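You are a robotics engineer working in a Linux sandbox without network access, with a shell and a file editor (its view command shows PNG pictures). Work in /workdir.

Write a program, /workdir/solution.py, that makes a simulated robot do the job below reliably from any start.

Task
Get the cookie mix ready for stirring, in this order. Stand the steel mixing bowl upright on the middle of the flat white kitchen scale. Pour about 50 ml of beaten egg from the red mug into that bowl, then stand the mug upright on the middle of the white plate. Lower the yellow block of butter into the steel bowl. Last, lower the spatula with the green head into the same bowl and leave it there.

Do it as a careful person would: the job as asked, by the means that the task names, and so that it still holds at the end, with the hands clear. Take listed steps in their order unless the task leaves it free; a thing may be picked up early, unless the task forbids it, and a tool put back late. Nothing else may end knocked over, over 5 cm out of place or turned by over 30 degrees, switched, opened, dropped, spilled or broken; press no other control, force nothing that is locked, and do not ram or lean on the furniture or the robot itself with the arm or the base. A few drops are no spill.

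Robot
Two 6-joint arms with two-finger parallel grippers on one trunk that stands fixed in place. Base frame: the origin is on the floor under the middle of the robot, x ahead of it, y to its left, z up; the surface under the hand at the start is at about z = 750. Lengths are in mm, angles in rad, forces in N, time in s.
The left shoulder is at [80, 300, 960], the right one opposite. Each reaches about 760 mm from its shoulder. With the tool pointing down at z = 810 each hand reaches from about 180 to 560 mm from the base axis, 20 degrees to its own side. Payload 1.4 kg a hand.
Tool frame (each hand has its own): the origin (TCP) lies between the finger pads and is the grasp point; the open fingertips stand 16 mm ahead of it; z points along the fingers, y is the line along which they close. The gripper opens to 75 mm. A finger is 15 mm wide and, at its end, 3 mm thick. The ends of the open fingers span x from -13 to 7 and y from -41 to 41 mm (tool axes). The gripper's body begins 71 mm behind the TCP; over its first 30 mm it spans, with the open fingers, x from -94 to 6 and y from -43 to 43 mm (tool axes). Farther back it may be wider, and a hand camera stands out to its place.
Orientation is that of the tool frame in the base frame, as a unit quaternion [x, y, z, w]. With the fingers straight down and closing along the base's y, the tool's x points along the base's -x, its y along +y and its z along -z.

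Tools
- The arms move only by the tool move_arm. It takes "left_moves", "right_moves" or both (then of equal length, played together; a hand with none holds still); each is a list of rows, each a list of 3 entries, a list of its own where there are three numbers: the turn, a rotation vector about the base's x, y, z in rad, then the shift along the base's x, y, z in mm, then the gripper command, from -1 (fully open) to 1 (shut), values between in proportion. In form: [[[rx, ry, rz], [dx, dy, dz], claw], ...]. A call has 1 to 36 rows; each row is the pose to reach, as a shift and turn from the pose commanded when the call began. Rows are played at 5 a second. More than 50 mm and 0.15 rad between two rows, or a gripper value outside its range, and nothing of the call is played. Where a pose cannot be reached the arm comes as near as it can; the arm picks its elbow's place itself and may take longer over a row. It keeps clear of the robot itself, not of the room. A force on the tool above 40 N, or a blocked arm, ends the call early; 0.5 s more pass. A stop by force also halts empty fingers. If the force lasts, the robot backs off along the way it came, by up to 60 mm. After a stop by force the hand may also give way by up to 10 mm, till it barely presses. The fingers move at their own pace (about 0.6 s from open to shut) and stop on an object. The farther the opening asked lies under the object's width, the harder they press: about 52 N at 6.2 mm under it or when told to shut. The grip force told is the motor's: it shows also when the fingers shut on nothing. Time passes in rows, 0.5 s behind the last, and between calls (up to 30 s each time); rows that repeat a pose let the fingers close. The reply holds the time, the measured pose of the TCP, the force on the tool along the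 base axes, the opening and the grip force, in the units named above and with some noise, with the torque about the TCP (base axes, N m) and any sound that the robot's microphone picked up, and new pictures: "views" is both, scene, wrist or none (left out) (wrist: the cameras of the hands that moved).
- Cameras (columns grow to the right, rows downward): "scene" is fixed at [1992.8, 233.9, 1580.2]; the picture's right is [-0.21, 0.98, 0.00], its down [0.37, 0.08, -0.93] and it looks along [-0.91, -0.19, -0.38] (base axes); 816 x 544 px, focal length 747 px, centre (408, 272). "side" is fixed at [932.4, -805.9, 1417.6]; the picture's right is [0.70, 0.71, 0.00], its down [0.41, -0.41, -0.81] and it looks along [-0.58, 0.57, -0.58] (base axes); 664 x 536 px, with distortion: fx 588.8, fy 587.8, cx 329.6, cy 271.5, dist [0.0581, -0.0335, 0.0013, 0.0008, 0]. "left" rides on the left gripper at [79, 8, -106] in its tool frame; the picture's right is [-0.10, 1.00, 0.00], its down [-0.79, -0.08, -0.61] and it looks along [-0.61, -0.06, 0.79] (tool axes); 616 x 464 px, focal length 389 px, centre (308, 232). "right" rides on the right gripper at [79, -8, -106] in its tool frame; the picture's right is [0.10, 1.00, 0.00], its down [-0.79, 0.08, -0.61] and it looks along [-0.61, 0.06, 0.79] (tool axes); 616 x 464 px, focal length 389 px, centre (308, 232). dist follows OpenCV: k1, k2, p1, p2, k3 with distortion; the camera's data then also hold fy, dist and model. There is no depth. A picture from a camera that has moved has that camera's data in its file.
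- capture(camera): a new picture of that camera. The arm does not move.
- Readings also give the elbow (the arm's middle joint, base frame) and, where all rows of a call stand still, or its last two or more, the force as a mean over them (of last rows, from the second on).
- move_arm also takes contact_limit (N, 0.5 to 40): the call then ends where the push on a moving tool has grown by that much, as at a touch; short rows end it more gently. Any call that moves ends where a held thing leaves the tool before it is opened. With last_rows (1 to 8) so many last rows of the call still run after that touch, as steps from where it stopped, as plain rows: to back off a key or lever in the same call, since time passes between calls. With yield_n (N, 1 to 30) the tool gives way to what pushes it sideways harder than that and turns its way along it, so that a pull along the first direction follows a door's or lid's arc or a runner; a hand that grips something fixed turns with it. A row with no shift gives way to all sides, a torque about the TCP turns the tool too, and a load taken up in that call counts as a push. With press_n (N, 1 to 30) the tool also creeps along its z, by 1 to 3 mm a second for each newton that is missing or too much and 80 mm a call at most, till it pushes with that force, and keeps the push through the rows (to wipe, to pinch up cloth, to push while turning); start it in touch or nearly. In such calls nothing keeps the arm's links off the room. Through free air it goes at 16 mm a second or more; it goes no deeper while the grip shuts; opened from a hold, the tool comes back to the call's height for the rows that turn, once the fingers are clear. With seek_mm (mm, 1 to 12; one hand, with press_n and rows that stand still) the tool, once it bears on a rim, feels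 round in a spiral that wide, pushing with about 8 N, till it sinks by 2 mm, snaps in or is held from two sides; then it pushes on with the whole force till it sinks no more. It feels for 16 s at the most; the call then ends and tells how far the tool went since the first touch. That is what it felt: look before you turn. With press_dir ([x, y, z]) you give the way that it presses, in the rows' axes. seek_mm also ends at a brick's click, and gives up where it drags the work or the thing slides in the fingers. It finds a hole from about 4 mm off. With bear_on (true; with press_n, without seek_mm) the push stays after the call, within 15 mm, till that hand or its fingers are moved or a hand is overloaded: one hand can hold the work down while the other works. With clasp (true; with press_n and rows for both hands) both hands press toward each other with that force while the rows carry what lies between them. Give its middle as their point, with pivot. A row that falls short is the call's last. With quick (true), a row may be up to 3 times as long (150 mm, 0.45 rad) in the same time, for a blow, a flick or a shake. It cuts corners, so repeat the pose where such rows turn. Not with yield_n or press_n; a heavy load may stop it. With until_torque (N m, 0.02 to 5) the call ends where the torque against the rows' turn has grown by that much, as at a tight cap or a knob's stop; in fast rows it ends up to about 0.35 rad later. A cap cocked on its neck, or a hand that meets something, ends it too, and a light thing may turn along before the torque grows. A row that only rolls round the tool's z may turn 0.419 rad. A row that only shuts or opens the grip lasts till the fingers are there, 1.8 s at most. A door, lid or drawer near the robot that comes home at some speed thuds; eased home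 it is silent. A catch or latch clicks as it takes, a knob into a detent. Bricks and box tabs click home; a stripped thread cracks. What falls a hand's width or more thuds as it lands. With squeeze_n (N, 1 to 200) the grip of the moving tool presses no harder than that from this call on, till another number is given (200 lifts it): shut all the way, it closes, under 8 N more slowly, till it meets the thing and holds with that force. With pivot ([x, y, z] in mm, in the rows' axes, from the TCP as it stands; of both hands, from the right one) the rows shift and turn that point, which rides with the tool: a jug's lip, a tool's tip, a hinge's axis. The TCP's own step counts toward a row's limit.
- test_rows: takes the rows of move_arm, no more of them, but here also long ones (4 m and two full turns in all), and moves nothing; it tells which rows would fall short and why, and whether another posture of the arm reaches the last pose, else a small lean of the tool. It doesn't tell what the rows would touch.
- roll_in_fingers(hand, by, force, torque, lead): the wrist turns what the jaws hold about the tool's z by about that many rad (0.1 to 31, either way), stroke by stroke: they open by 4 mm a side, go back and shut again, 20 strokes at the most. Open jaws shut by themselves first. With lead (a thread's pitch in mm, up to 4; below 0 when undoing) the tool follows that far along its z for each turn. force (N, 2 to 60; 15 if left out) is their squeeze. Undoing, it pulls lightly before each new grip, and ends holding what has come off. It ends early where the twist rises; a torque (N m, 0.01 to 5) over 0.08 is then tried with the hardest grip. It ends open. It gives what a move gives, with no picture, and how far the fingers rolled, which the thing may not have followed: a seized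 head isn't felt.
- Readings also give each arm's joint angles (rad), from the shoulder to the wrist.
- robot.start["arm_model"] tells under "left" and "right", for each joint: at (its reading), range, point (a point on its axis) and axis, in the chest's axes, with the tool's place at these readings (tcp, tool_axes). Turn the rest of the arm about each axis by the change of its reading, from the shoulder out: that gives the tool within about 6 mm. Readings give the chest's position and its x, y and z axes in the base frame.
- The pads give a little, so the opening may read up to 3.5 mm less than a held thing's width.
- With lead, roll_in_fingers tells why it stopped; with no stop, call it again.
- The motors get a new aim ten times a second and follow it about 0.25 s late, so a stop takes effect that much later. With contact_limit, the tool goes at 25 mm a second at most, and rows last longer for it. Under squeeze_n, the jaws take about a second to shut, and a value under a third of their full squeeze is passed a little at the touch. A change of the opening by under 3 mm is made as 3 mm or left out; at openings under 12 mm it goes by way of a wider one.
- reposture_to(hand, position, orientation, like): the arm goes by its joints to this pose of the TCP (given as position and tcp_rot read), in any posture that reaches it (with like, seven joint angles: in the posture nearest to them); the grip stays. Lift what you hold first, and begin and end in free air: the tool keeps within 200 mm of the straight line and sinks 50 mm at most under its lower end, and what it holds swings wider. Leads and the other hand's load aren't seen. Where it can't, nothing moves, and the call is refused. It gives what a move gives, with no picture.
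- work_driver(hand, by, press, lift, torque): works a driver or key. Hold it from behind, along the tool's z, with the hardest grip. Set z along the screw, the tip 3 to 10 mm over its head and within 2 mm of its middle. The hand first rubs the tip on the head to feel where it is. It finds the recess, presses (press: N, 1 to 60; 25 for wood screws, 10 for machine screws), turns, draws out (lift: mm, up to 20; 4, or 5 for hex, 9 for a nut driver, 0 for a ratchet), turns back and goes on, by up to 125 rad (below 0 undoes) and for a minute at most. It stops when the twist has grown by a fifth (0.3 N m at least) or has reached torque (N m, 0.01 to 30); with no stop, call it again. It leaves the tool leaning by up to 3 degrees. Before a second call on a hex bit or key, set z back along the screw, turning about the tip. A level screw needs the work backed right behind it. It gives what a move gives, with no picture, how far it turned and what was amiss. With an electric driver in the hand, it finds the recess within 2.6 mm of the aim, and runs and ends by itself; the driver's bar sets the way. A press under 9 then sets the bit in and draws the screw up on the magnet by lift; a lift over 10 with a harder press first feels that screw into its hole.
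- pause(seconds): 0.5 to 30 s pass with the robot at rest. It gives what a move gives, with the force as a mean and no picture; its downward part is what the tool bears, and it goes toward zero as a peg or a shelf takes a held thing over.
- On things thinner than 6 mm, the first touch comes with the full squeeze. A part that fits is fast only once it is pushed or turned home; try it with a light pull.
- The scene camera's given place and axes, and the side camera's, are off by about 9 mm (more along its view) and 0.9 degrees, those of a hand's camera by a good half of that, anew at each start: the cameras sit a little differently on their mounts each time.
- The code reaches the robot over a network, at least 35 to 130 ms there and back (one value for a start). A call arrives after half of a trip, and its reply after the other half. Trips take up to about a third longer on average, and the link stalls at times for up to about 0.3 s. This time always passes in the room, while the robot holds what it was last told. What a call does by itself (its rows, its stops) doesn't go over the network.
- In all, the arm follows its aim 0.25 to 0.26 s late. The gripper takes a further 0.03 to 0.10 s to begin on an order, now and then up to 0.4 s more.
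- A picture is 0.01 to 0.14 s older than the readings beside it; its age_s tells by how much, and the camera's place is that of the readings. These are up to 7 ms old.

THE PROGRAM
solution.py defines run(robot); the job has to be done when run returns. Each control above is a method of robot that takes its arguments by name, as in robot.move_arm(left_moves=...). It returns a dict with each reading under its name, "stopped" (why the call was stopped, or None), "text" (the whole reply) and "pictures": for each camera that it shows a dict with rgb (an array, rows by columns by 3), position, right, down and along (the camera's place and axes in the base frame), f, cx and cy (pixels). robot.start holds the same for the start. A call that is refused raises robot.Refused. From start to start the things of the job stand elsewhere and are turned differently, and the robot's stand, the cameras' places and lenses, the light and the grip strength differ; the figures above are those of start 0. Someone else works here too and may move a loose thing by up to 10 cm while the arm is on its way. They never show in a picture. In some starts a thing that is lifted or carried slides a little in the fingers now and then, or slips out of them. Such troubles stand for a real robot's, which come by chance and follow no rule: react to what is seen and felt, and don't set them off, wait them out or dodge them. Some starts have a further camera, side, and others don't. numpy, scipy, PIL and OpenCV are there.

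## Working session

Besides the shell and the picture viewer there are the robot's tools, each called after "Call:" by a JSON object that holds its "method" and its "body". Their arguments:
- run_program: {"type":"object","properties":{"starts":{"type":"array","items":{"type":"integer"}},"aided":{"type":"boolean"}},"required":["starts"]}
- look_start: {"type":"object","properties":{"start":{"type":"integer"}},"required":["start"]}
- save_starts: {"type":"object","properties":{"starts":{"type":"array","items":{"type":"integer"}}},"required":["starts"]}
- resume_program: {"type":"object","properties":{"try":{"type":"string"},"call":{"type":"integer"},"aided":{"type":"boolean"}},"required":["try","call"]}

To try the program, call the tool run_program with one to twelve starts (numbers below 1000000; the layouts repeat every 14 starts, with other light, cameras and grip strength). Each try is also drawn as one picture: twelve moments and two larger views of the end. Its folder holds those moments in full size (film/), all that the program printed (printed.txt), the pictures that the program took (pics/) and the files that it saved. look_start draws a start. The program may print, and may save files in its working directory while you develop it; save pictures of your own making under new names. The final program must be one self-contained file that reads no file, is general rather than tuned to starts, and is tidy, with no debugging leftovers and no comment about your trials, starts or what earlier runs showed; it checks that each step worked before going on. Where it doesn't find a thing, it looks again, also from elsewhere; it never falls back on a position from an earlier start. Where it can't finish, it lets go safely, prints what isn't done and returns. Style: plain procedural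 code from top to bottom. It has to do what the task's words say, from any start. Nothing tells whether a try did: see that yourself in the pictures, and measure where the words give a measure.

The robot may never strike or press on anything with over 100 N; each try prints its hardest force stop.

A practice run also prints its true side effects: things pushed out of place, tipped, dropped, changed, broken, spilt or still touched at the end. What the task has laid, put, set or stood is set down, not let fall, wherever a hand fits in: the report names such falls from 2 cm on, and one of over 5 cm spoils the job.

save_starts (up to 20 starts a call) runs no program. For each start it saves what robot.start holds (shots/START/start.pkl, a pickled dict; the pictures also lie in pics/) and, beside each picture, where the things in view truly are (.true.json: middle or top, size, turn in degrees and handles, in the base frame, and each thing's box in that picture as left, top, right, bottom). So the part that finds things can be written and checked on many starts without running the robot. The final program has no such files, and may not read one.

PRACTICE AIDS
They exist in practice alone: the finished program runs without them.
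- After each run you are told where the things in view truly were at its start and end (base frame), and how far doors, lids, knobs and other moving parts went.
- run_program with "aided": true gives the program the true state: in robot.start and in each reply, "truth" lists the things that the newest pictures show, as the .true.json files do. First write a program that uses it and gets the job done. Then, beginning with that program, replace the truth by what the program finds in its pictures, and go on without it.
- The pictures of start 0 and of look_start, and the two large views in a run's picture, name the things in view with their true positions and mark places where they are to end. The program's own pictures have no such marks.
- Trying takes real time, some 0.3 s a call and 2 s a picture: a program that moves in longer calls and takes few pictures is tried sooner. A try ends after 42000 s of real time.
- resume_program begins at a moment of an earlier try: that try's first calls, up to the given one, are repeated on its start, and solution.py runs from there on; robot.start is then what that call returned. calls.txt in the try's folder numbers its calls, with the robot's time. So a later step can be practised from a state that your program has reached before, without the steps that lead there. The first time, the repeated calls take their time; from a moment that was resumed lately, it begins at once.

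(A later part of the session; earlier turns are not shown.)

```bash
cd /workdir; cat src/p4_handling.py
```

```text
# ---------------------------------------------------------------- taking and setting down

# For each thing: the hand, the fingers' opening before and after, where the straight approach begins, how far the
# fingers reach past its top, the height of carrying, the least and greatest width, its weight and its middle.
TAKING = {
    "bowl": SimpleNamespace(hand="left", opening=42, leaving=42, approach=85, depth=32, cruise=870,
                            widths=(3, 22), weight=9.0, middle=(0, 0, 35)),
    "mug": SimpleNamespace(hand="right", opening=32, leaving=32, approach=85, depth=30, cruise=985,
                           widths=(1.5, 18), weight=3.5, middle=(3, 0, 40)),
    "butter": SimpleNamespace(hand="left", opening=72, leaving=68, approach=100, depth=30, cruise=930,
                              widths=(45, 60), weight=2.0, middle=(0, 0, 18)),
    "spatula": SimpleNamespace(hand="left", opening=65, leaving=36, approach=100, depth=14, cruise=930,
                               widths=(8, 24), weight=0.6, middle=(-55, 0, 6)),
}


def rim_pinch(azimuth, side, radius, height, inward=0.0, along=0.0):
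    """A grip across a round wall, in the thing's frame; side tells which finger is outside."""
    tool = spin((0, 1, 0), inward) @ tool_down((0, 0, 0), -90 * side)
    return spin(UP, azimuth) @ pose((radius, 0, height)) @ tool @ pose((along, 0, 0))


def backed(tool, distance):
    return tool @ pose((0, 0, -distance))


def awkwardness(S, hand, tool):
    """A cost for turning the hand away from its arm's direction."""
    return abs(wrapped(bearing(-tool[:3, 0]) - bearing(tool[:3, 3] - S.arms[hand].points[0]))) / 10


def room_for(S, name, tool):
    """How far the opened hand stays from everything else on its way to a grip of a thing."""
    points = hand_points(TAKING[name].opening)
    return clearance(S, np.vstack([carry(backed(tool, back), points) for back in (0, 25, 50, 80)]), [name])


def best_grip(S, name, grips):
    """Of some grips with their costs, the cheapest that the arm reaches, counting nearness to other things."""
    way, thing = TAKING[name], where(S, name)
    rooms = [room_for(S, name, thing @ grip) for _, grip in grips]
    wanted = 13 + 6 * S.wariness
    rated = [(cost + awkwardness(S, way.hand, thing @ grip) + 3 * max(22 - room, 0) + 8 * max(wanted - room, 0), grip)
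             for room, (cost, grip) in zip(rooms, grips) if room > -8]
    for _, grip in sorted(rated, key=lambda entry: entry[0]):
        if reachable(S, way.hand, thing @ grip, backed(thing @ grip, way.approach)):
            return grip
    raise GiveUp(f"the hand does not get at the {name}")


def withdraw(S, hand):
    """Draws the parted fingers back along themselves; they open fully with the next move."""
    move(S, hand, *[eased(S, hand, backed(true_tool(S, hand), back)) for back in (35, 75)], step=20)
    S.arms[hand].claw = OPEN


def unmoved(S, view, name, seen):
    """Tells whether a thing is still where it was seen. Failing twice to make it out at one place is put down to the view."""
    if observe(S, view, name, 0.15):
        say('   unmoved', gap(seen, where(S, name)))
        return gap(seen, where(S, name)) < 12 and seen[:3, 0] @ where(S, name)[:3, 0] > 0.95
    say('   UNSEEN', name)
    before, S.unseen = S.unseen, seen
    return before is not None and gap(before, seen) < 8


def close_in(S, hand, tool):
    """Moves the last stretch to a grip. Tells whether nothing was in the way; if something was, later grips keep more room."""
    stopped = move(S, hand, tool, step=8, contact_limit=12 + S.wariness)
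    if stopped or -np.dot(S.reply[hand + "_contact_force"], tool[:3, 2]) > 7 + S.wariness:
        say('   OBSTRUCTED')
        S.wariness += 1
        return False
    settle(S, hand, tool, within=2.5, degrees=2, tries=2)
    return True


def pinch_softly(S, hand, width):
    """Closes slowly and to hardly less than a soft thing's width, so as not to dent it, till the pads press enough to lift it."""
    for _ in range(6):
        opening = set_claw(S, hand, claw_for(width), SOFT_SQUEEZE)
        lacking = SOFT_SQUEEZE - S.reply[hand + "_grasp_force"]
        if lacking < 2:
            return opening
        width = min(width, opening - lacking / 3.5)
        set_claw(S, hand, claw_for(68))
    return 0.0


def take(S, name, grips):
    """Closes in on a thing that was just looked at, looking again on the way, and grips it. Tells whether it is held."""
    way, hand = TAKING[name], TAKING[name].hand
    seen, grip = where(S, name), best_grip(S, name, grips(S))
    travel(S, hand, backed(seen @ grip, way.approach))
    if not unmoved(S, snapshot(S, hand), name, seen):
        return False
    tool = where(S, name) @ grip
    S.arms[hand].claw = claw_for(way.opening)
    if not move(S, hand, backed(tool, way.approach - 15), backed(tool, way.depth + 12), step=15):
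        settle(S, hand, backed(tool, way.depth + 12))
        if unmoved(S, snapshot(S, hand), name, seen) and close_in(S, hand, where(S, name) @ grip):
            tool, S.arms[hand].command = true_tool(S, hand), read_tool(S.reply, hand)
            width = pinch_softly(S, hand, BUTTER[1] - 2.5) if name == "butter" else set_claw(S, hand, SHUT)
            if way.widths[0] < width < way.widths[1]:
                S.held[name], S.arms[hand].gripped = (hand, inverse(tool) @ where(S, name)), way.widths[0]
                return True
            set_claw(S, hand, claw_for(way.opening))
    withdraw(S, hand)
    return False


def tool_for(S, name, target):
    """The tool's pose that puts a held thing at a pose."""
    return target @ inverse(S.held[name][1])


def levelled(matrix):
    """The pose stood upright by the least turn about its origin."""
    axis = np.cross(matrix[:3, 2], UP)
    return pose(matrix[:3, 3], turn(unit(axis) * np.radians(lean(matrix))) @ matrix[:3, :3])


def lift(S, name, height):
    """Raises a thing that was just gripped, first drawing it out from under the bowl's rim."""
    way, (hand, grip), start = TAKING[name], S.held[name], where(S, name)
    S.arms[hand].load = (way.weight, carry(grip, way.middle))
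    tool, away = true_tool(S, hand), np.zeros(3)
    if name != "bowl":
        bowl = where(S, "bowl")[:3, 3]
        points = np.vstack([carry(start, BODIES[name]), carry(tool, hand_points(S.reply[hand + "_width"]))])
        offsets = (points[points[:, 2] < bowl[2] + BOWL_HEIGHT + 10] - bowl) * (1, 1, 0)
        nearest = offsets[np.linalg.norm(offsets, axis=1).argmin()]
        away = unit(nearest) * max(BOWL_RADIUS + 18 - np.linalg.norm(nearest), 0)
    S.sources[name] = shifted(start, away)
    stations = [shifted(tool, UP * 10 + away * 0.4), shifted(tool, UP * 25 + away), shifted(tool, UP * height + away)]
    gently = dict(step=3 if name == "butter" else 14, sweep=2.5)
    if move(S, hand, *stations, **gently):  # the robot stops when a thing squares itself between the fingers
        move(S, hand, *stations[1:], **gently)


def best_place(S, name, places):
    """Of some poses for a held thing with their costs, the cheapest that the arm reaches."""
    hand = S.held[name][0]
    for _, place in sorted(places, key=lambda entry: entry[0] + 2 * awkwardness(S, hand, tool_for(S, name, entry[1]))):
        tool = tool_for(S, name, place)
        if reachable(S, hand, shifted(tool, UP * 15), tool):
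            return place
    raise GiveUp(f"the arm does not reach the place for the {name}")


def hover(S, name, target, camera):
    """Brings a held thing level to a point, looking how it sits in the fingers. Returns the last view."""
    hand = S.held[name][0]
    for _ in range(3):
        view = snapshot(S, camera)
        observe_held(S, view, name)
        thing = where(S, name)
        if np.linalg.norm(thing[:3, 3] - target) < 5 and lean(thing) < 2.5:
            break
        move(S, hand, tool_for(S, name, levelled(pose(target, thing[:3, :3]))), step=10, sweep=2.5, hold=2)
    return view


def set_down(S, name, place, press=6):
    """Lowers a held thing from above its place and lets it go."""
    hand, above = S.held[name][0], shifted(place, UP * 12)
    move(S, hand, tool_for(S, name, above), step=12, sweep=2.5)
    settle(S, hand, tool_for(S, name, above), within=3, degrees=1.5)
    for _ in range(2 if name in ("bowl", "mug") else 1):
        if where(S, name)[2, 3] > place[2, 3] + 1.5:
            move(S, hand, tool_for(S, name, shifted(place, -UP * press)), step=6, sweep=2)
    release(S, name)


def over_bowl(S, matrix):
    return gap(matrix, where(S, "bowl")) < BOWL_RADIUS - 10


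def release(S, name):
    """Opens the fingers, draws them back and notes where the thing should now rest."""
    hand = S.held[name][0]
    S.arms[hand].gripped = 0.0
    unload(S, hand)
    thing = where(S, name)
    del S.held[name]
    base, reach, height = {"bowl": ("scale", 90, PAN[2]), "mug": ("plate", 55, PLATE_FLOOR)}.get(name, (None, 0, 0))
    S.supports[name] = height if base in S.references and gap(thing, where(S, base)) < reach else 0.0
    assume(S, name, thing if base is None and over_bowl(S, thing) else standing(thing[:3, 3], bearing(thing[:3, 0]), S.supports[name]))
    set_claw(S, hand, claw_for(TAKING[name].leaving))
    withdraw(S, hand)


def put_back(S, name):
    """Sets a held thing down where it was lifted from."""
    hand = S.held[name][0]
    if S.arms[hand].load is None:
        return release(S, name)
    travel(S, hand, tool_for(S, name, shifted(S.sources[name], UP * 36)), cruise=TAKING[name].cruise, step=20, sweep=4)
    set_down(S, name, S.sources[name])
```

```bash
cd /workdir; cat src/p5_task.py
```

```text
# ---------------------------------------------------------------- the bowl

def toward_arm(S, hand, point):
    return bearing(S.arms[hand].points[0] - point)


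def bowl_grips(S):
    bowl = where(S, "bowl")
    home = toward_arm(S, "left", bowl[:3, 3]) - bearing(bowl[:3, 0])
    return [(abs(swing) / 3 + 20 * (side < 0), rim_pinch(home + swing, side, 109, 85, 19))
            for swing, side in product(range(-60, 61, 15), (1, -1))]


def pan_of(S):
    return carry(where(S, "scale"), PAN)


def watch(S, point):
    """Points the right camera at a point from its own side."""
    tools = (tool for distance in (480, 560, 400) for tool in viewpoints(S, "right", point, distance, (10, 20, 30, 40)))
    for tool in islice(tools, 1):
        travel(S, "right", tool)


def carry_bowl(S):
    """Carries the gripped bowl low over the scale's edge and sets it down on the pan. The right camera guides it."""
    watch(S, sight(S, "bowl"))
    held = S.held.pop("bowl")  # it still rests, so a picture of it ties the right camera to the left one
    say('   tie', observe(S, snapshot(S, "right"), "bowl"))
    S.held["bowl"] = held
    start, grip = where(S, "bowl"), true_tool(S, "left")[:3, 3]
    raised = np.r_[start[:2, 3], TABLE + PAN[2] + 18]
    lift(S, "bowl", raised[2] - start[2, 3])
    tool = true_tool(S, "left")
    S.held["bowl"] = ("left", inverse(tool) @ spin(np.cross(UP, start[:3, 3] - grip), 4, tool[:3, 3]) @ where(S, "bowl"))
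    hover(S, "bowl", raised, "right")
    truth(S, 'bowl', cam='right')
    waiting = levelled(where(S, "bowl"))
    for attempt in range(3):
        if attempt:
            say('SCALE NOT CONFIRMED')
            move(S, "left", tool_for(S, "bowl", waiting), step=16, sweep=3, hold=2)
        watch(S, pan_of(S) + UP * 20)
        if not observe(S, snapshot(S, "right"), "scale", 0.2):
            locate(S, "right", "scale")
            watch(S, pan_of(S) + UP * 20)
        pan = pan_of(S)
        swing = wrapped(toward_arm(S, "left", pan) - toward_arm(S, "left", waiting[:3, 3]))
        move(S, "left", tool_for(S, "bowl", pose(pan + UP * 18, spin(UP, swing)[:3, :3] @ waiting[:3, :3])), step=16, sweep=3, hold=2)
        view = hover(S, "bowl", pan + UP * 18, "right")
        truth(S, 'bowl', cam='right')
        if observe(S, view, "scale", 0.2) and np.linalg.norm(pan_of(S) - pan) < 15:
            break
    set_down(S, "bowl", levelled(pose(pan_of(S), where(S, "bowl")[:3, :3])), 4)
    park(S, "right")


def slide_bowl(S):
    """Slides the gripped bowl to the middle of the pan that it stands on."""
    target = shifted(true_tool(S, "left"), (pan_of(S) - where(S, "bowl")[:3, 3]) * (1, 1, 0))
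    move(S, "left", target, step=6)
    settle(S, "left", target)
    release(S, "bowl")


def deliver_bowl(S):
    (slide_bowl if S.supports["bowl"] > 0 else carry_bowl)(S)


def bowl_placed(S):
    """Looks at the bowl and the scale, and tells whether the bowl is on the pan's middle."""
    locate(S, "left", "bowl", "scale")
    return gap(where(S, "bowl"), pose(pan_of(S))) < 12


# ---------------------------------------------------------------- the scale's display

GLYPHS = """
...+##++.......+#+.......+###+......+##++.........+++...+######++....++#++....+######++....+##++......++++....
..######+....+####+....+#######...+######+.......####...########+...#######..+#########..+#######...+######+..
.+##++###+..+#####+....####+###+..###++###+.....+####...###+..+....+###+###+..++++++###..###+.+##+..###++###..
.###...##+..+#+###+....##+...###..##+...##+.....#####...##+........###...++........+##+..##+...###.+##+...##+.
.##+...###.....+##...........##+........##+....##+###...##+........##+.............##+...##+...##+.+##....##+.
+##+...+##.....+##..........+##+.......+##....+##.+##...###+##+...+##+.++.........+##....+##..+##..+##....##+.
+##....+##.....+##..........###......+###.....##..+##...#######+..+#######+.......##+.....+#####+..+##+..+###.
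+##....+##.....+##.........###.......###+....+#+..+##...##+..++#+.+###+.+##+.....+##......###+##+...###++####.
+##....+##.....+##.......+###..........+#+..+##...+##..........#+.+##+...+#+.....##+.....##+...+#+...+###+###.
.##+...+#+.....+##......+##+............+#+.###+++###+.........#+..##....+#+....+##.....+##....+##........+#+.
.##+...+#+......#+......##+.......+.....+#+.+#########+........#+..##....+#+....+##.....+##....+##........##+.
.+#+..+##......+#+.....###.......+##....##+.......+##+..+#....+#+..+#+...+#+....##+......##....+##..++...+##..
..+#++##+....++###+....###+++++...+##++###........+##...+#++++#+....+#+++##.....##+......+##+.+##...+##+###+..
...+###+....++++#++++..###++++++...+#####.........+#+....++++++......++##+......##........++####.....+####+...
..............................................................................................................
"""
TEXT_WIDTH, DIGIT_WIDTH, UNIT_WIDTH = 50.8, 0.556, 0.889


def read_display(S, view):
    """The grams that a picture shows on the scale's display; None if they are not legible."""
    camera, scale = true_camera(S, view, S.mean)[0], where(S, "scale")

    def ink(across, down):
        across, down = np.meshgrid(across, down)
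        return sample(view.channels["dark"], project(view.lens, camera, carry(scale, DISPLAY - np.dstack([down, across, 0 * down]))))

    window, brush = np.pad(np.ones((47, 119), np.float32), 5), np.ones((7, 7))
    inside, outside = window - cv2.erode(window, brush), cv2.dilate(window, brush) - window
    fits = cv2.matchTemplate(ink(np.arange(-88, 89) / 2, np.arange(-52, 53) / 2), inside / inside.sum() - outside / outside.sum(), cv2.TM_CCORR)
    across, down = (np.array(cv2.minMaxLoc(fits)[3]) - 24) / 2
    sheet = np.float32([[".+#".index(mark) for mark in line] for line in GLYPHS.split()])
    glyphs = [cv2.GaussianBlur(cv2.resize(glyph, None, fx=2, fy=2), (0, 0), 1.0) for glyph in np.hsplit(sheet, 10)]
    readings = []
    for count in (3, 4):
        em = TEXT_WIDTH / (DIGIT_WIDTH * count + UNIT_WIDTH)
        cells = [ink(across - TEXT_WIDTH / 2 + em * (DIGIT_WIDTH * (k + 0.5) + np.arange(-13.5, 14) / 40),
                     down + em * (np.arange(-17.5, 18) / 40 - 0.1)) for k in range(count)]
        scores = np.array([[cv2.matchTemplate(cell, glyph, cv2.TM_CCOEFF_NORMED).max() for glyph in glyphs] for cell in cells])
        readings.append((scores.max(axis=1).min(), int("".join(map(str, scores.argmax(axis=1))))))
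    likeness, grams = max(readings)
    say('   display', grams, round(float(likeness), 2), across, down)
    return grams if likeness > 0.65 else None


def weigh(S, expected=None):
    """The display's value once it has come to rest, or at once if it is still the expected one."""
    readings = []
    while len(readings) < 16:
        S.reply = S.robot.pause(seconds=0.8)
        readings.append(read_display(S, snapshot(S, "left")))
        last = readings[-4:]
        if len(readings) == 1 and expected is not None and last[0] == expected:
            return expected
        if len(last) == 4 and (last.count(None) == 4 or None not in last and np.ptp(last) <= 1):
            return last[-1]
    legible = [grams for grams in readings[-7:] if grams is not None]
    return int(np.median(legible)) if len(legible) > 3 else None


def display_viewpoints(S):
    """Poses of the left hand that show the display past the bowl and out of the pouring hand's way, the sharpest first."""
    arm, scale, bowl = S.arms["left"], where(S, "scale"), where(S, "bowl")
    middle, rises = carry(scale, DISPLAY), np.linspace(10, 105, 9)[:, None, None]
    corners = carry(scale, DISPLAY + [(10, y, 0) for y in (-27, 0, 27)])
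    over = shifted(true_tool(S, "right"), UP * 150)
    way = [true_tool(S, "right"), over, between(over, pouring(S, 30), 0.5)] + [pouring(S, tilt) for tilt in range(30, 101, 14)]
    pouring_hand = np.vstack([carry(tool, np.vstack([hand_points(5), carry(S.held["mug"][1], BODIES["mug"][::3])])) for tool in way])
    found = []
    for yaw, pitch, roll, across, up, distance in product(range(-75, 46, 15), (-20, -5, 10, 25), (-20, 0, 20), (-0.4, 0, 0.4),
                                                         (0.42, 0.27), (210, 240, 270, 310)):
        axes = (tool_down((0, 0, 0), yaw) @ spin((0, 1, 0), -pitch) @ spin((1, 0, 0), roll))[:3, :3]
        local = unit((across, -up, 1))
        ray = axes @ arm.mount[:3, :3] @ local
        lines = carry(inverse(bowl), corners + (middle - ray * distance - corners) * rises / (-ray[2] * distance))
        if ray[2] < -0.4 and (np.linalg.norm(lines[..., :2], axis=2) > bowl_wall(lines[..., 2]) + 4 + 0.12 * rises[..., 0]).all():
            found.append((distance * local[2] ** 1.5 / (-ray[2]) ** 0.5, pose(middle - ray * distance - axes @ arm.mount[:3, 3], axes)))
    used = []
    for _, tool in sorted(found, key=lambda entry: entry[0]):
        points, camera = carry(tool, hand_points(75)), carry(tool, arm.mount[:3, 3])
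        if (points[:, 2].min() > TABLE + 60 and all(np.linalg.norm(camera - other) > 60 for other in used) and clearance(S, points) > 22
                and apart(points, pouring_hand) > 65 and reachable(S, "left", tool)):
            used.append(camera)
            yield tool


def face_display(S):
    """Moves the left camera till it reads the display. Returns the grams."""
    for tool in islice(display_viewpoints(S), 4):
        travel(S, "left", tool)
        grams = weigh(S)
        if grams is not None:
            return grams
    raise GiveUp("the scale's display cannot be read")


# ---------------------------------------------------------------- the egg and the mug

EGG_GRAMS, GRAMS_PER_DEGREE = 51, 5.7


def mug_grips(S):
    return [(abs(abs(azimuth) - 90) / 3 + 25 * (side > 0), rim_pinch(azimuth, side, 37, 82, along=5))
            for azimuth, side in product([*range(-135, -44, 15), *range(45, 136, 15)], (1, -1))]


def pouring(S, tilt):
    """The tool's pose that holds the mug's lip over the bowl, with the mug tilted toward the arm and clear of the rim."""
    grip, bowl = S.held["mug"][1], where(S, "bowl")[:3, 3]
    toward, lip = toward_arm(S, "right", bowl), bearing(-inverse(grip)[:3, 3])
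    axes = (spin(heading(toward + 90), tilt) @ spin(UP, toward - lip))[:3, :3]
    nearer = np.clip(gap(pose(bowl), pose(S.arms["right"].points[0])) - 490, -35, 35)
    spout = bowl + nearer * heading(toward) + UP * (BOWL_HEIGHT + 18 + MUG_HEIGHT * max(np.cos(np.radians(tilt)), 0))
    return tool_for(S, "mug", pose(spout - axes @ (MUG_RADIUS * heading(lip) + UP * MUG_HEIGHT), axes))


def tip_mug(S, old, new):
    tilts = np.linspace(old, new, 2 + int(abs(new - old) / 8))
    move(S, "right", *[pouring(S, tilt) for tilt in tilts[1:]], origin=pouring(S, old), step=12, sweep=3, hold=0)


def pour(S):
    """Tips the lifted mug over the bowl in ever smaller steps, till the scale shows the egg's weight."""
    lifted, carefully = true_tool(S, "right"), dict(cruise=TAKING["mug"].cruise, step=25, sweep=5)
    travel(S, "right", pouring(S, 30), **carefully)
    if not observe(S, snapshot(S, "left"), "bowl", 0.08):
        say('   BOWL NOT SEEN')
        travel(S, "right", shifted(lifted, UP * 140), **carefully)
        locate(S, "left", "bowl", "scale")
        face_display(S)
        travel(S, "right", pouring(S, 30), **carefully)
    say('   mug held', observe_held(S, snapshot(S, "right"), "mug"))
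    settle(S, "right", pouring(S, 30), within=5, degrees=2)
    tilt = 30.0
    try:
        while S.poured < EGG_GRAMS - 3:
            if tilt > 100:
                raise GiveUp("the mug is empty")
            more = np.clip(0.8 * (EGG_GRAMS - S.poured) / GRAMS_PER_DEGREE, 0.6, 4)
            tip_mug(S, tilt, tilt + more)
            tilt += more
            grams = weigh(S, S.tare if S.poured == 0 else None)
            S.poured = (face_display(S) if grams is None else grams) - S.tare
            say('   POUR', tilt, lean(where(S, 'mug')), S.poured)
    finally:
        if S.reply["right_width"] > S.arms["right"].gripped:
            tip_mug(S, tilt, 30)
    print('poured', weigh(S) - S.tare, 'tare', S.tare, 'tilt', round(tilt))


def carry_mug(S):
    """Pours from the gripped mug unless that is done, and stands it on the plate."""
    pours = S.poured < EGG_GRAMS - 3
    if pours:
        grams = face_display(S)
        S.tare = grams if S.tare is None else S.tare
        S.poured = grams - S.tare
    lift(S, "mug", 30)
    observe_held(S, snapshot(S, "right"), "mug")
    if pours:
        pour(S)
        park(S, "left")
    for cruise in (TAKING["mug"].cruise, 880, 880):
        plate = where(S, "plate")
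        places = [standing(plate[:3, 3], yaw, PLATE_FLOOR) for yaw in range(0, 360, 15)]
        rooms = [clearance(S, carry(tool_for(S, "mug", place), hand_points(32)), ["plate"]) for place in places]
        place = best_place(S, "mug", [(3 * max(30 - room, 0), place) for room, place in zip(rooms, places)])
        travel(S, "right", tool_for(S, "mug", shifted(place, UP * 45)), cruise=cruise, step=25, sweep=5)
        if unmoved(S, hover(S, "mug", place[:3, 3] + UP * 45, "right"), "plate", plate):
            return set_down(S, "mug", standing(where(S, "plate")[:3, 3], bearing(place[:3, 0]), PLATE_FLOOR))
        if gap(plate, where(S, "plate")) < 1:
            break
    put_back(S, "mug")


def mug_placed(S):
    """Looks at the plate and the mug, and tells whether the egg is poured and the mug is on the plate's middle."""
    if S.supports["mug"] == 0:
        locate(S, "right", "plate")
    locate(S, "right", "mug", "plate")
    return S.poured >= EGG_GRAMS - 3 and gap(where(S, "mug"), where(S, "plate")) < 10


# ---------------------------------------------------------------- the butter and the spatula

def straddle(x, z, yaw, pitch):
    """A grip from above across a thing's width, in its frame; the pitch leans the hand toward its camera."""
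    return tool_down((x, 0, z), yaw) @ spin((0, 1, 0), -pitch)


def butter_grips(S):
    """Square across its middle if there is room, since the light grip holds no torque."""
    return [(abs(pitch - 10) / 4 + 2 * max(abs(pitch - 10) - 10, 0) + 4 * abs(skew) + 4 * abs(roll) + 7 * abs(x) + 3 * higher,
             straddle(x, 22 + max(higher, 0.6 * abs(roll)), flip + skew, pitch) @ spin((1, 0, 0), roll))
            for (x, skew), flip, pitch, (roll, higher) in product(((0, 0), (0, -7), (0, 7), (-10, 0), (10, 0)), (0, 180), range(-30, 41, 10),
                                                                  ((0, 0), (0, 5), (-10, 0), (10, 0), (-17, 0), (17, 0)))]


def spatula_grips(S):
    """With the camera over the handle, the hand leans back now so that it can dip the head later."""
    return [(abs(pitch - (0 if flip else 30)) / 1.5 + abs(x + 80) / 4, straddle(x, 18, flip, pitch))
            for x, flip, pitch in product((-80, -100, -120), (0, 180), range(-30, 31, 10))]


def heap(radius):
    """The height of the mix in the bowl at a distance from its middle."""
    return 37 - 16 * min(radius / 70, 1) ** 2


def crowding(S, name, place):
    """A cost for the opened hand's nearness to the bowl's wall when the held thing is at a place in it."""
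    local = carry(inverse(where(S, "bowl")) @ tool_for(S, name, place), hand_points(TAKING[name].leaving))
    inward = np.maximum(bowl_wall(local[:, 2]) - 8 - np.linalg.norm(local[:, :2], axis=1), 0)
    return 3 * max(15 - np.hypot(inward, np.maximum(local[:, 2] - BOWL_HEIGHT, 0)).min(), 0)


def butter_places(S):
    """Beside the bowl's middle, which leaves the other half to the spatula."""
    bowl = where(S, "bowl")[:3, 3]
    places = [pose(bowl) @ spin(UP, yaw) @ pose((ahead, aside, heap(0) + max(abs(dip) - 10, 0))) @ spin((0, 1, 0), dip)
              for yaw, ahead, aside, dip in product(range(0, 360, 20), (-6, 6), (-28, 28), range(-20, 21, 10))]
    return [(crowding(S, "butter", place) + lean(place), place) for place in places]


def spatula_places(S):
    """With the head on the mix beside the butter, and the handle just over the rim."""
    bowl, found = where(S, "bowl")[:3, 3], []
    blade = mirrored([(x, y, 0) for x in range(-50, 51, 10) for y in (9, 27)] + [(x, 9, 0) for x in range(-110, -50, 10)])
    for yaw, aside, flatter in product(range(0, 360, 10), (-50, -38, -26, 26, 38, 50), (0, 5, 10)):
        ahead, behind = np.sqrt(78 ** 2 - (abs(aside) + 20) ** 2), np.sqrt(112 ** 2 - aside ** 2)
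        drop = BOWL_HEIGHT + 6 - heap(np.hypot(ahead, abs(aside) - 20))
        place = (pose(bowl) @ spin(UP, yaw) @ pose((-behind, aside, BOWL_HEIGHT + 6))
                 @ spin((0, 1, 0), np.degrees(np.arctan2(drop, ahead + behind)) - flatter)
                 @ pose((np.hypot(drop, ahead + behind) - SPATULA_TIP, 0, 0)))
        room = apart(carry(place, blade)[:, :2], S.butter_spots[::3, :2])
        if clearance(S, carry(place, BODIES["spatula"]), ["bowl", "butter"]) > 15:
            found.append((4 * max(12 - room, 0) + abs(aside) / 4 + 1.5 * flatter + crowding(S, "spatula", place), place))
    return found


def above_rim(S, name, place):
    """The tool's pose that has a held thing over its place in the bowl, as level as may be and clear of the rim."""
    tool = pose(tool_for(S, name, place)[:3, 3], tool_for(S, name, levelled(place))[:3, :3])
    for _ in range(3):
        lowest = carry(tool @ S.held[name][1], BODIES[name])[:, 2].min()
        tool = eased(S, "left", shifted(tool, UP * (where(S, "bowl")[2, 3] + BOWL_HEIGHT + 25 - lowest)))
    return tool


def lower_in(S, name, places):
    """Carries a gripped thing over the bowl and lowers it in."""
    lift(S, name, 30)
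    for again in (False, True):
        bowl, place = where(S, "bowl")[:3, 3], best_place(S, name, places(S))
        above = above_rim(S, name, place)
        travel(S, "left", above, cruise=above[2, 3] + 10, step=25, sweep=5)
        if observe(S, snapshot(S, "left"), "bowl", 0.08) or again:
            break
        say('   BOWL NOT SEEN')
        locate(S, "left", "bowl")
    say('   bowl', where(S, 'bowl')[:3, 3] - bowl, 'place', place[:3, 3] - bowl, bearing(place[:3, 0]), lean(place))
    set_down(S, name, shifted(place, where(S, "bowl")[:3, 3] - bowl), 3)


def spots_in_bowl(S, colour):
    """Looks into the bowl. Returns the points of a grid across it that show a colour."""
    for tool in islice(viewpoints(S, "left", where(S, "bowl")[:3, 3] + UP * 40, 370), 1):
        travel(S, "left", tool)
    view = snapshot(S, "left")
    if not observe(S, view, "bowl"):
        locate(S, "left", "bowl")
        view = snapshot(S, "left")
    grid = np.array([(x, y, 62) for x, y in product(np.arange(-93, 94, CELL), repeat=2) if np.hypot(x, y) < 95]) + where(S, "bowl")[:3, 3]
    pixels = project(view.lens, true_camera(S, view, S.mean)[0], grid)
    spots = grid[sample(view.colours[colour] * view.free, pixels) > 0.5]
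    say('   spots', colour, len(spots) * CELL ** 2)
    return spots


def lies_in_bowl(S, name):
    """Looks whether the butter or the spatula's head is in the bowl; if not, where else it is."""
    if over_bowl(S, where(S, name)):
        spots = spots_in_bowl(S, FACES[name][2])
        if len(spots) * CELL ** 2 > 1200:
            S.butter_spots = spots if name == "butter" else S.butter_spots
            return True
    locate(S, "left", name, "bowl")
    return False


def with_bowl_placed(S):
    """The record as it will be once the bowl stands on the scale."""
    return SimpleNamespace(**dict(vars(S), references=dict(S.references, bowl=pose(pan_of(S)))))


def butter_roomy(S):
    """Tells whether the hand will get at the butter once the bowl is on the scale; if in doubt, it looks."""
    def roomy():
        later = with_bowl_placed(S)
        tools = [where(S, "butter") @ grip for cost, grip in butter_grips(S) if cost < 27]
        return any(room_for(later, "butter", tool) > 11 and reachable(S, "left", tool, backed(tool, 100)) for tool in tools)

    if not roomy():
        locate(S, "left", "butter", "scale", "bowl", "spatula")
    return roomy()


def shift_butter(S):
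    """Sets the gripped butter down nearby, where the hand has room both now and with the bowl on the scale."""
    lift(S, "butter", 30)
    start, rated = S.sources["butter"], []
    for distance, direction, swing in product((25, 50, 75), range(0, 360, 30), range(-45, 46, 15)):
        place = standing(start[:3, 3] + distance * heading(direction), bearing(start[:3, 0]) + swing)
        room = min(min(room_for(scene, "butter", tool_for(S, "butter", place)), 2 * clearance(scene, carry(place, BODIES["butter"])))
                   for scene in (S, with_bowl_placed(S)))
        rated.append((3 * max(32 - room, 0) + distance / 8 + abs(swing) / 10, place))
    set_down(S, "butter", best_place(S, "butter", rated), 3)
```

```bash
cd /workdir; cat src/p6_run.py; cat tmp/body_f.py; cat dev/rec.py; cat dev/build.sh; cat dev/ed.py
```

```text
# ---------------------------------------------------------------- the job
# A step: the thing, the check that it is in place, its grips, and what is done with it once it is held.

STEPS = {
    "standing the bowl on the scale": ("bowl", bowl_placed, bowl_grips, deliver_bowl),
    "pouring the egg and standing the mug on the plate": ("mug", mug_placed, mug_grips, carry_mug),
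    "lowering the butter into the bowl":
        ("butter", lambda S: lies_in_bowl(S, "butter"), butter_grips, lambda S: lower_in(S, "butter", butter_places)),
    "lowering the spatula into the bowl":
        ("spatula", lambda S: lies_in_bowl(S, "spatula"), spatula_grips, lambda S: lower_in(S, "spatula", spatula_places)),
}


def look_around(S):
    """Finds all the things, each hand looking over its half of the table."""
    rows = [[[0, 0, 0], [0, 0, rise], OPEN] for rise in (30, 60, 90)]
    S.reply = S.robot.move_arm(left_moves=rows, right_moves=rows)
    for hand, wanted in (("right", ["plate", "mug"]), ("left", THINGS)):
        survey(S, hand, wanted, THINGS, 4)
        park(S, hand)
    missing = [name for name in THINGS if name not in S.references]
    if missing and not survey(S, "right", missing):
        raise GiveUp("not found: " + ", ".join(name for name in missing if name not in S.references))
    park(S, "right")


def put(S, name, placed, grips, deliver):
    """Takes a thing and delivers it, again if need be, till it is seen in its place."""
    hand = TAKING[name].hand
    for _ in range(8):
        if placed(S):
            return park(S, hand)
        if take(S, name, grips):
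            try:
                deliver(S)
            except Slipped:
                print('SLIPPED', name, S.reply['stopped'], S.reply['time_s'], where(S, name)[:3, 3].round())
                release(S, name)
                park(S, OTHER[hand])
    raise GiveUp(f"the {name} did not get to its place")


def let_go(S):
    """Puts back what is held and takes the hands away."""
    for name in list(S.held):
        try:
            put_back(S, name)
        except (Slipped, GiveUp):
            release(S, name)
    for hand in HANDS:
        with suppress(GiveUp):
            park(S, hand)


def make_room(S):
    """Moves the butter aside if the bowl is going to bar the way to it. The job goes on even if that fails."""
    try:
        put(S, "butter", butter_roomy, butter_grips, shift_butter)
    except GiveUp:
        let_go(S)


def run(robot):
    S, undone = begin(robot), list(STEPS)
    try:
        look_around(S)
        checkpoint(S, 'survey')
        make_room(S)
        for title, step in STEPS.items():
            put(S, *step)
            undone.remove(title)
            truth(S, step[0]); checkpoint(S, step[0])
        for title in list(STEPS)[:2]:
            undone.append(title)
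            put(S, *STEPS[title])
            undone.remove(title)
        print(f"All steps are done, with {S.poured} g of egg in the bowl.")
    except (GiveUp, robot.Refused) as trouble:
        print(f"Stopped: {trouble}. Not done: {'; '.join(undone)}.")
        let_go(S)
_run, _lift, _set_down = run, lift, set_down
FAULTS = {}
def lift(S, name, height):
    _lift(S, name, height)
    if FAULTS.pop(name, 0):
        hand = S.held[name][0]; arm = S.arms[hand]; claw = arm.claw; say('INJECT slip', name); z = [0, 0, 0]
        arm.gripped, g = 0, arm.gripped; w = S.reply[hand + '_width']
        set_claw(S, hand, claw_for(w + 8))
        move(S, hand, backed(true_tool(S, hand), 25)); set_claw(S, hand, claw); arm.gripped = g
        move(S, hand, shifted(true_tool(S, hand), UP * 3))
def set_down(S, name, place, press=6):
    if FAULTS.pop('off ' + name, 0):
        say('INJECT offset', name); place = shifted(place, (14, -14, 0))
    _set_down(S, name, place, press)
def run(robot):
    b = [t for t in robot.start['truth'] if t['name'] == 'butter'][0]['centre']
    if not any(abs(b[0] - x) + abs(b[1] - y) < 3 for x, y in ((308, 226), (314, 177))):
        FAULTS.update({k: 1 for k in ('bowl', 'mug', 'butter', 'spatula', 'off bowl', 'off mug')})
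    _run(Rec(robot)); print('t', DEVS.reply['time_s'])


# ---------------- DEV ONLY
import pickle, traceback, sys
LOG = open('out.txt', 'w')
def say(*a): print(*[np.round(x, 1) if isinstance(x, (np.ndarray, float, np.floating)) else x for x in a], file=LOG, flush=True)
TN = {'scale':'kitchen scale','plate':'side plate','bowl':'steel mixing bowl','mug':'mug','butter':'butter','spatula':'silicone spatula'}
class Rec:
    def __init__(s, robot):
        s.robot = robot; s.start = robot.start; s.Refused = robot.Refused; s.n = 0; s.f = open('log.pkl', 'wb'); s.keep('start', {}, robot.start); s.last = robot.start
    def keep(s, name, kw, r):
        d = dict(r); d['pictures'] = {c: dict(p, rgb=cv2.imencode('.png', p['rgb'], [cv2.IMWRITE_PNG_COMPRESSION, 1])[1]) for c, p in r.get('pictures', {}).items()}
        S = globals().get('DEVS')
        st = None if S is None else dict(mean=S.mean.copy(), cover=S.cover.astype(np.float32), references=dict(S.references), held=dict(S.held), supports=dict(S.supports), wood=dict(S.wood))
        pickle.dump((s.n, name, kw, d, st, [f.name for f in traceback.extract_stack()[:-2]][-6:]), s.f); s.f.flush()
    def __getattr__(s, name):
        def call(**kw):
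            r = getattr(s.robot, name)(**kw); s.n += 1; s.keep(name, kw, r); s.last = r
            if name == 'move_arm':
                h = 'left' if 'left_moves' in kw else 'right'
                st = [f.name for f in traceback.extract_stack()[:-1] if f.name not in ('play', 'call', 'run', '<module>')][-3:]
                say(f'  #{s.n}', '/'.join(st), h[0], len(kw[h + '_moves']), 't', r['time_s'], r[h + '_position'], 'F', r[h + '_contact_force'], 'w', r[h + '_width'], r[h + '_grasp_force'], r['stopped'] or '', *[f'{k}={v}' for k, v in r.items() if 'sound' in k or 'heard' in k or 'short' in k])
            return r
        return call
_begin = begin
def begin(robot):
    global DEVS
    DEVS = _begin(robot); return DEVS
def truth(S, *names, cam='scene'):
    r = S.robot.capture(camera=cam)
    for n in names:
        for t in r.get('truth', []):
            if t['name'] == TN[n]: say('   TRUE', n, t['centre'], 'yaw', t['yaw'], 'tilt', t['tilt'], t['foot_top_z'])
def checkpoint(S, name):
    d = dict(vars(S)); d.pop('robot'); pickle.dump((S.robot.n, d), open(f'ck_{name}.pkl', 'wb')); say('CHECKPOINT', name, S.robot.n)
def restore(robot, path):
    global DEVS
    n, d = pickle.load(open(path, 'rb')); DEVS = SimpleNamespace(robot=Rec(robot), **d); DEVS.robot.n = n; return DEVS
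#!/bin/bash
cd /workdir
if [ -z "$1" ]; then cat src/p*.py > solution.py; else cat src/p*.py dev/rec.py $1 > solution.py; fi
python3 -c "import ast;ast.parse(open('solution.py').read())"
P={i:f'/workdir/src/{n}.py' for i,n in enumerate(('p1_geometry','p2_vision','p3_motion','p4_handling','p5_task','p6_run'),1)}
def sub(i, old, new):
    s = open(P[i]).read(); assert s.count(old) == 1, (i, old, s.count(old)); open(P[i], 'w').write(s.replace(old, new))
def func(i, name, new):
    """replace a top-level function"""
    import re
    s = open(P[i]).read(); m = re.search(r'^def %s\(.*?(?=^\S|\Z)' % name, s, re.S | re.M); 
    a = m.start(); rest = re.search(r'\n\n\n(?=\S)|\n*\Z', s[a:]); b = a + rest.start()
    open(P[i], 'w').write(s[:a] + new.strip('\n') + s[b:] if new.strip() else s[:a] + s[a + rest.end():])
```

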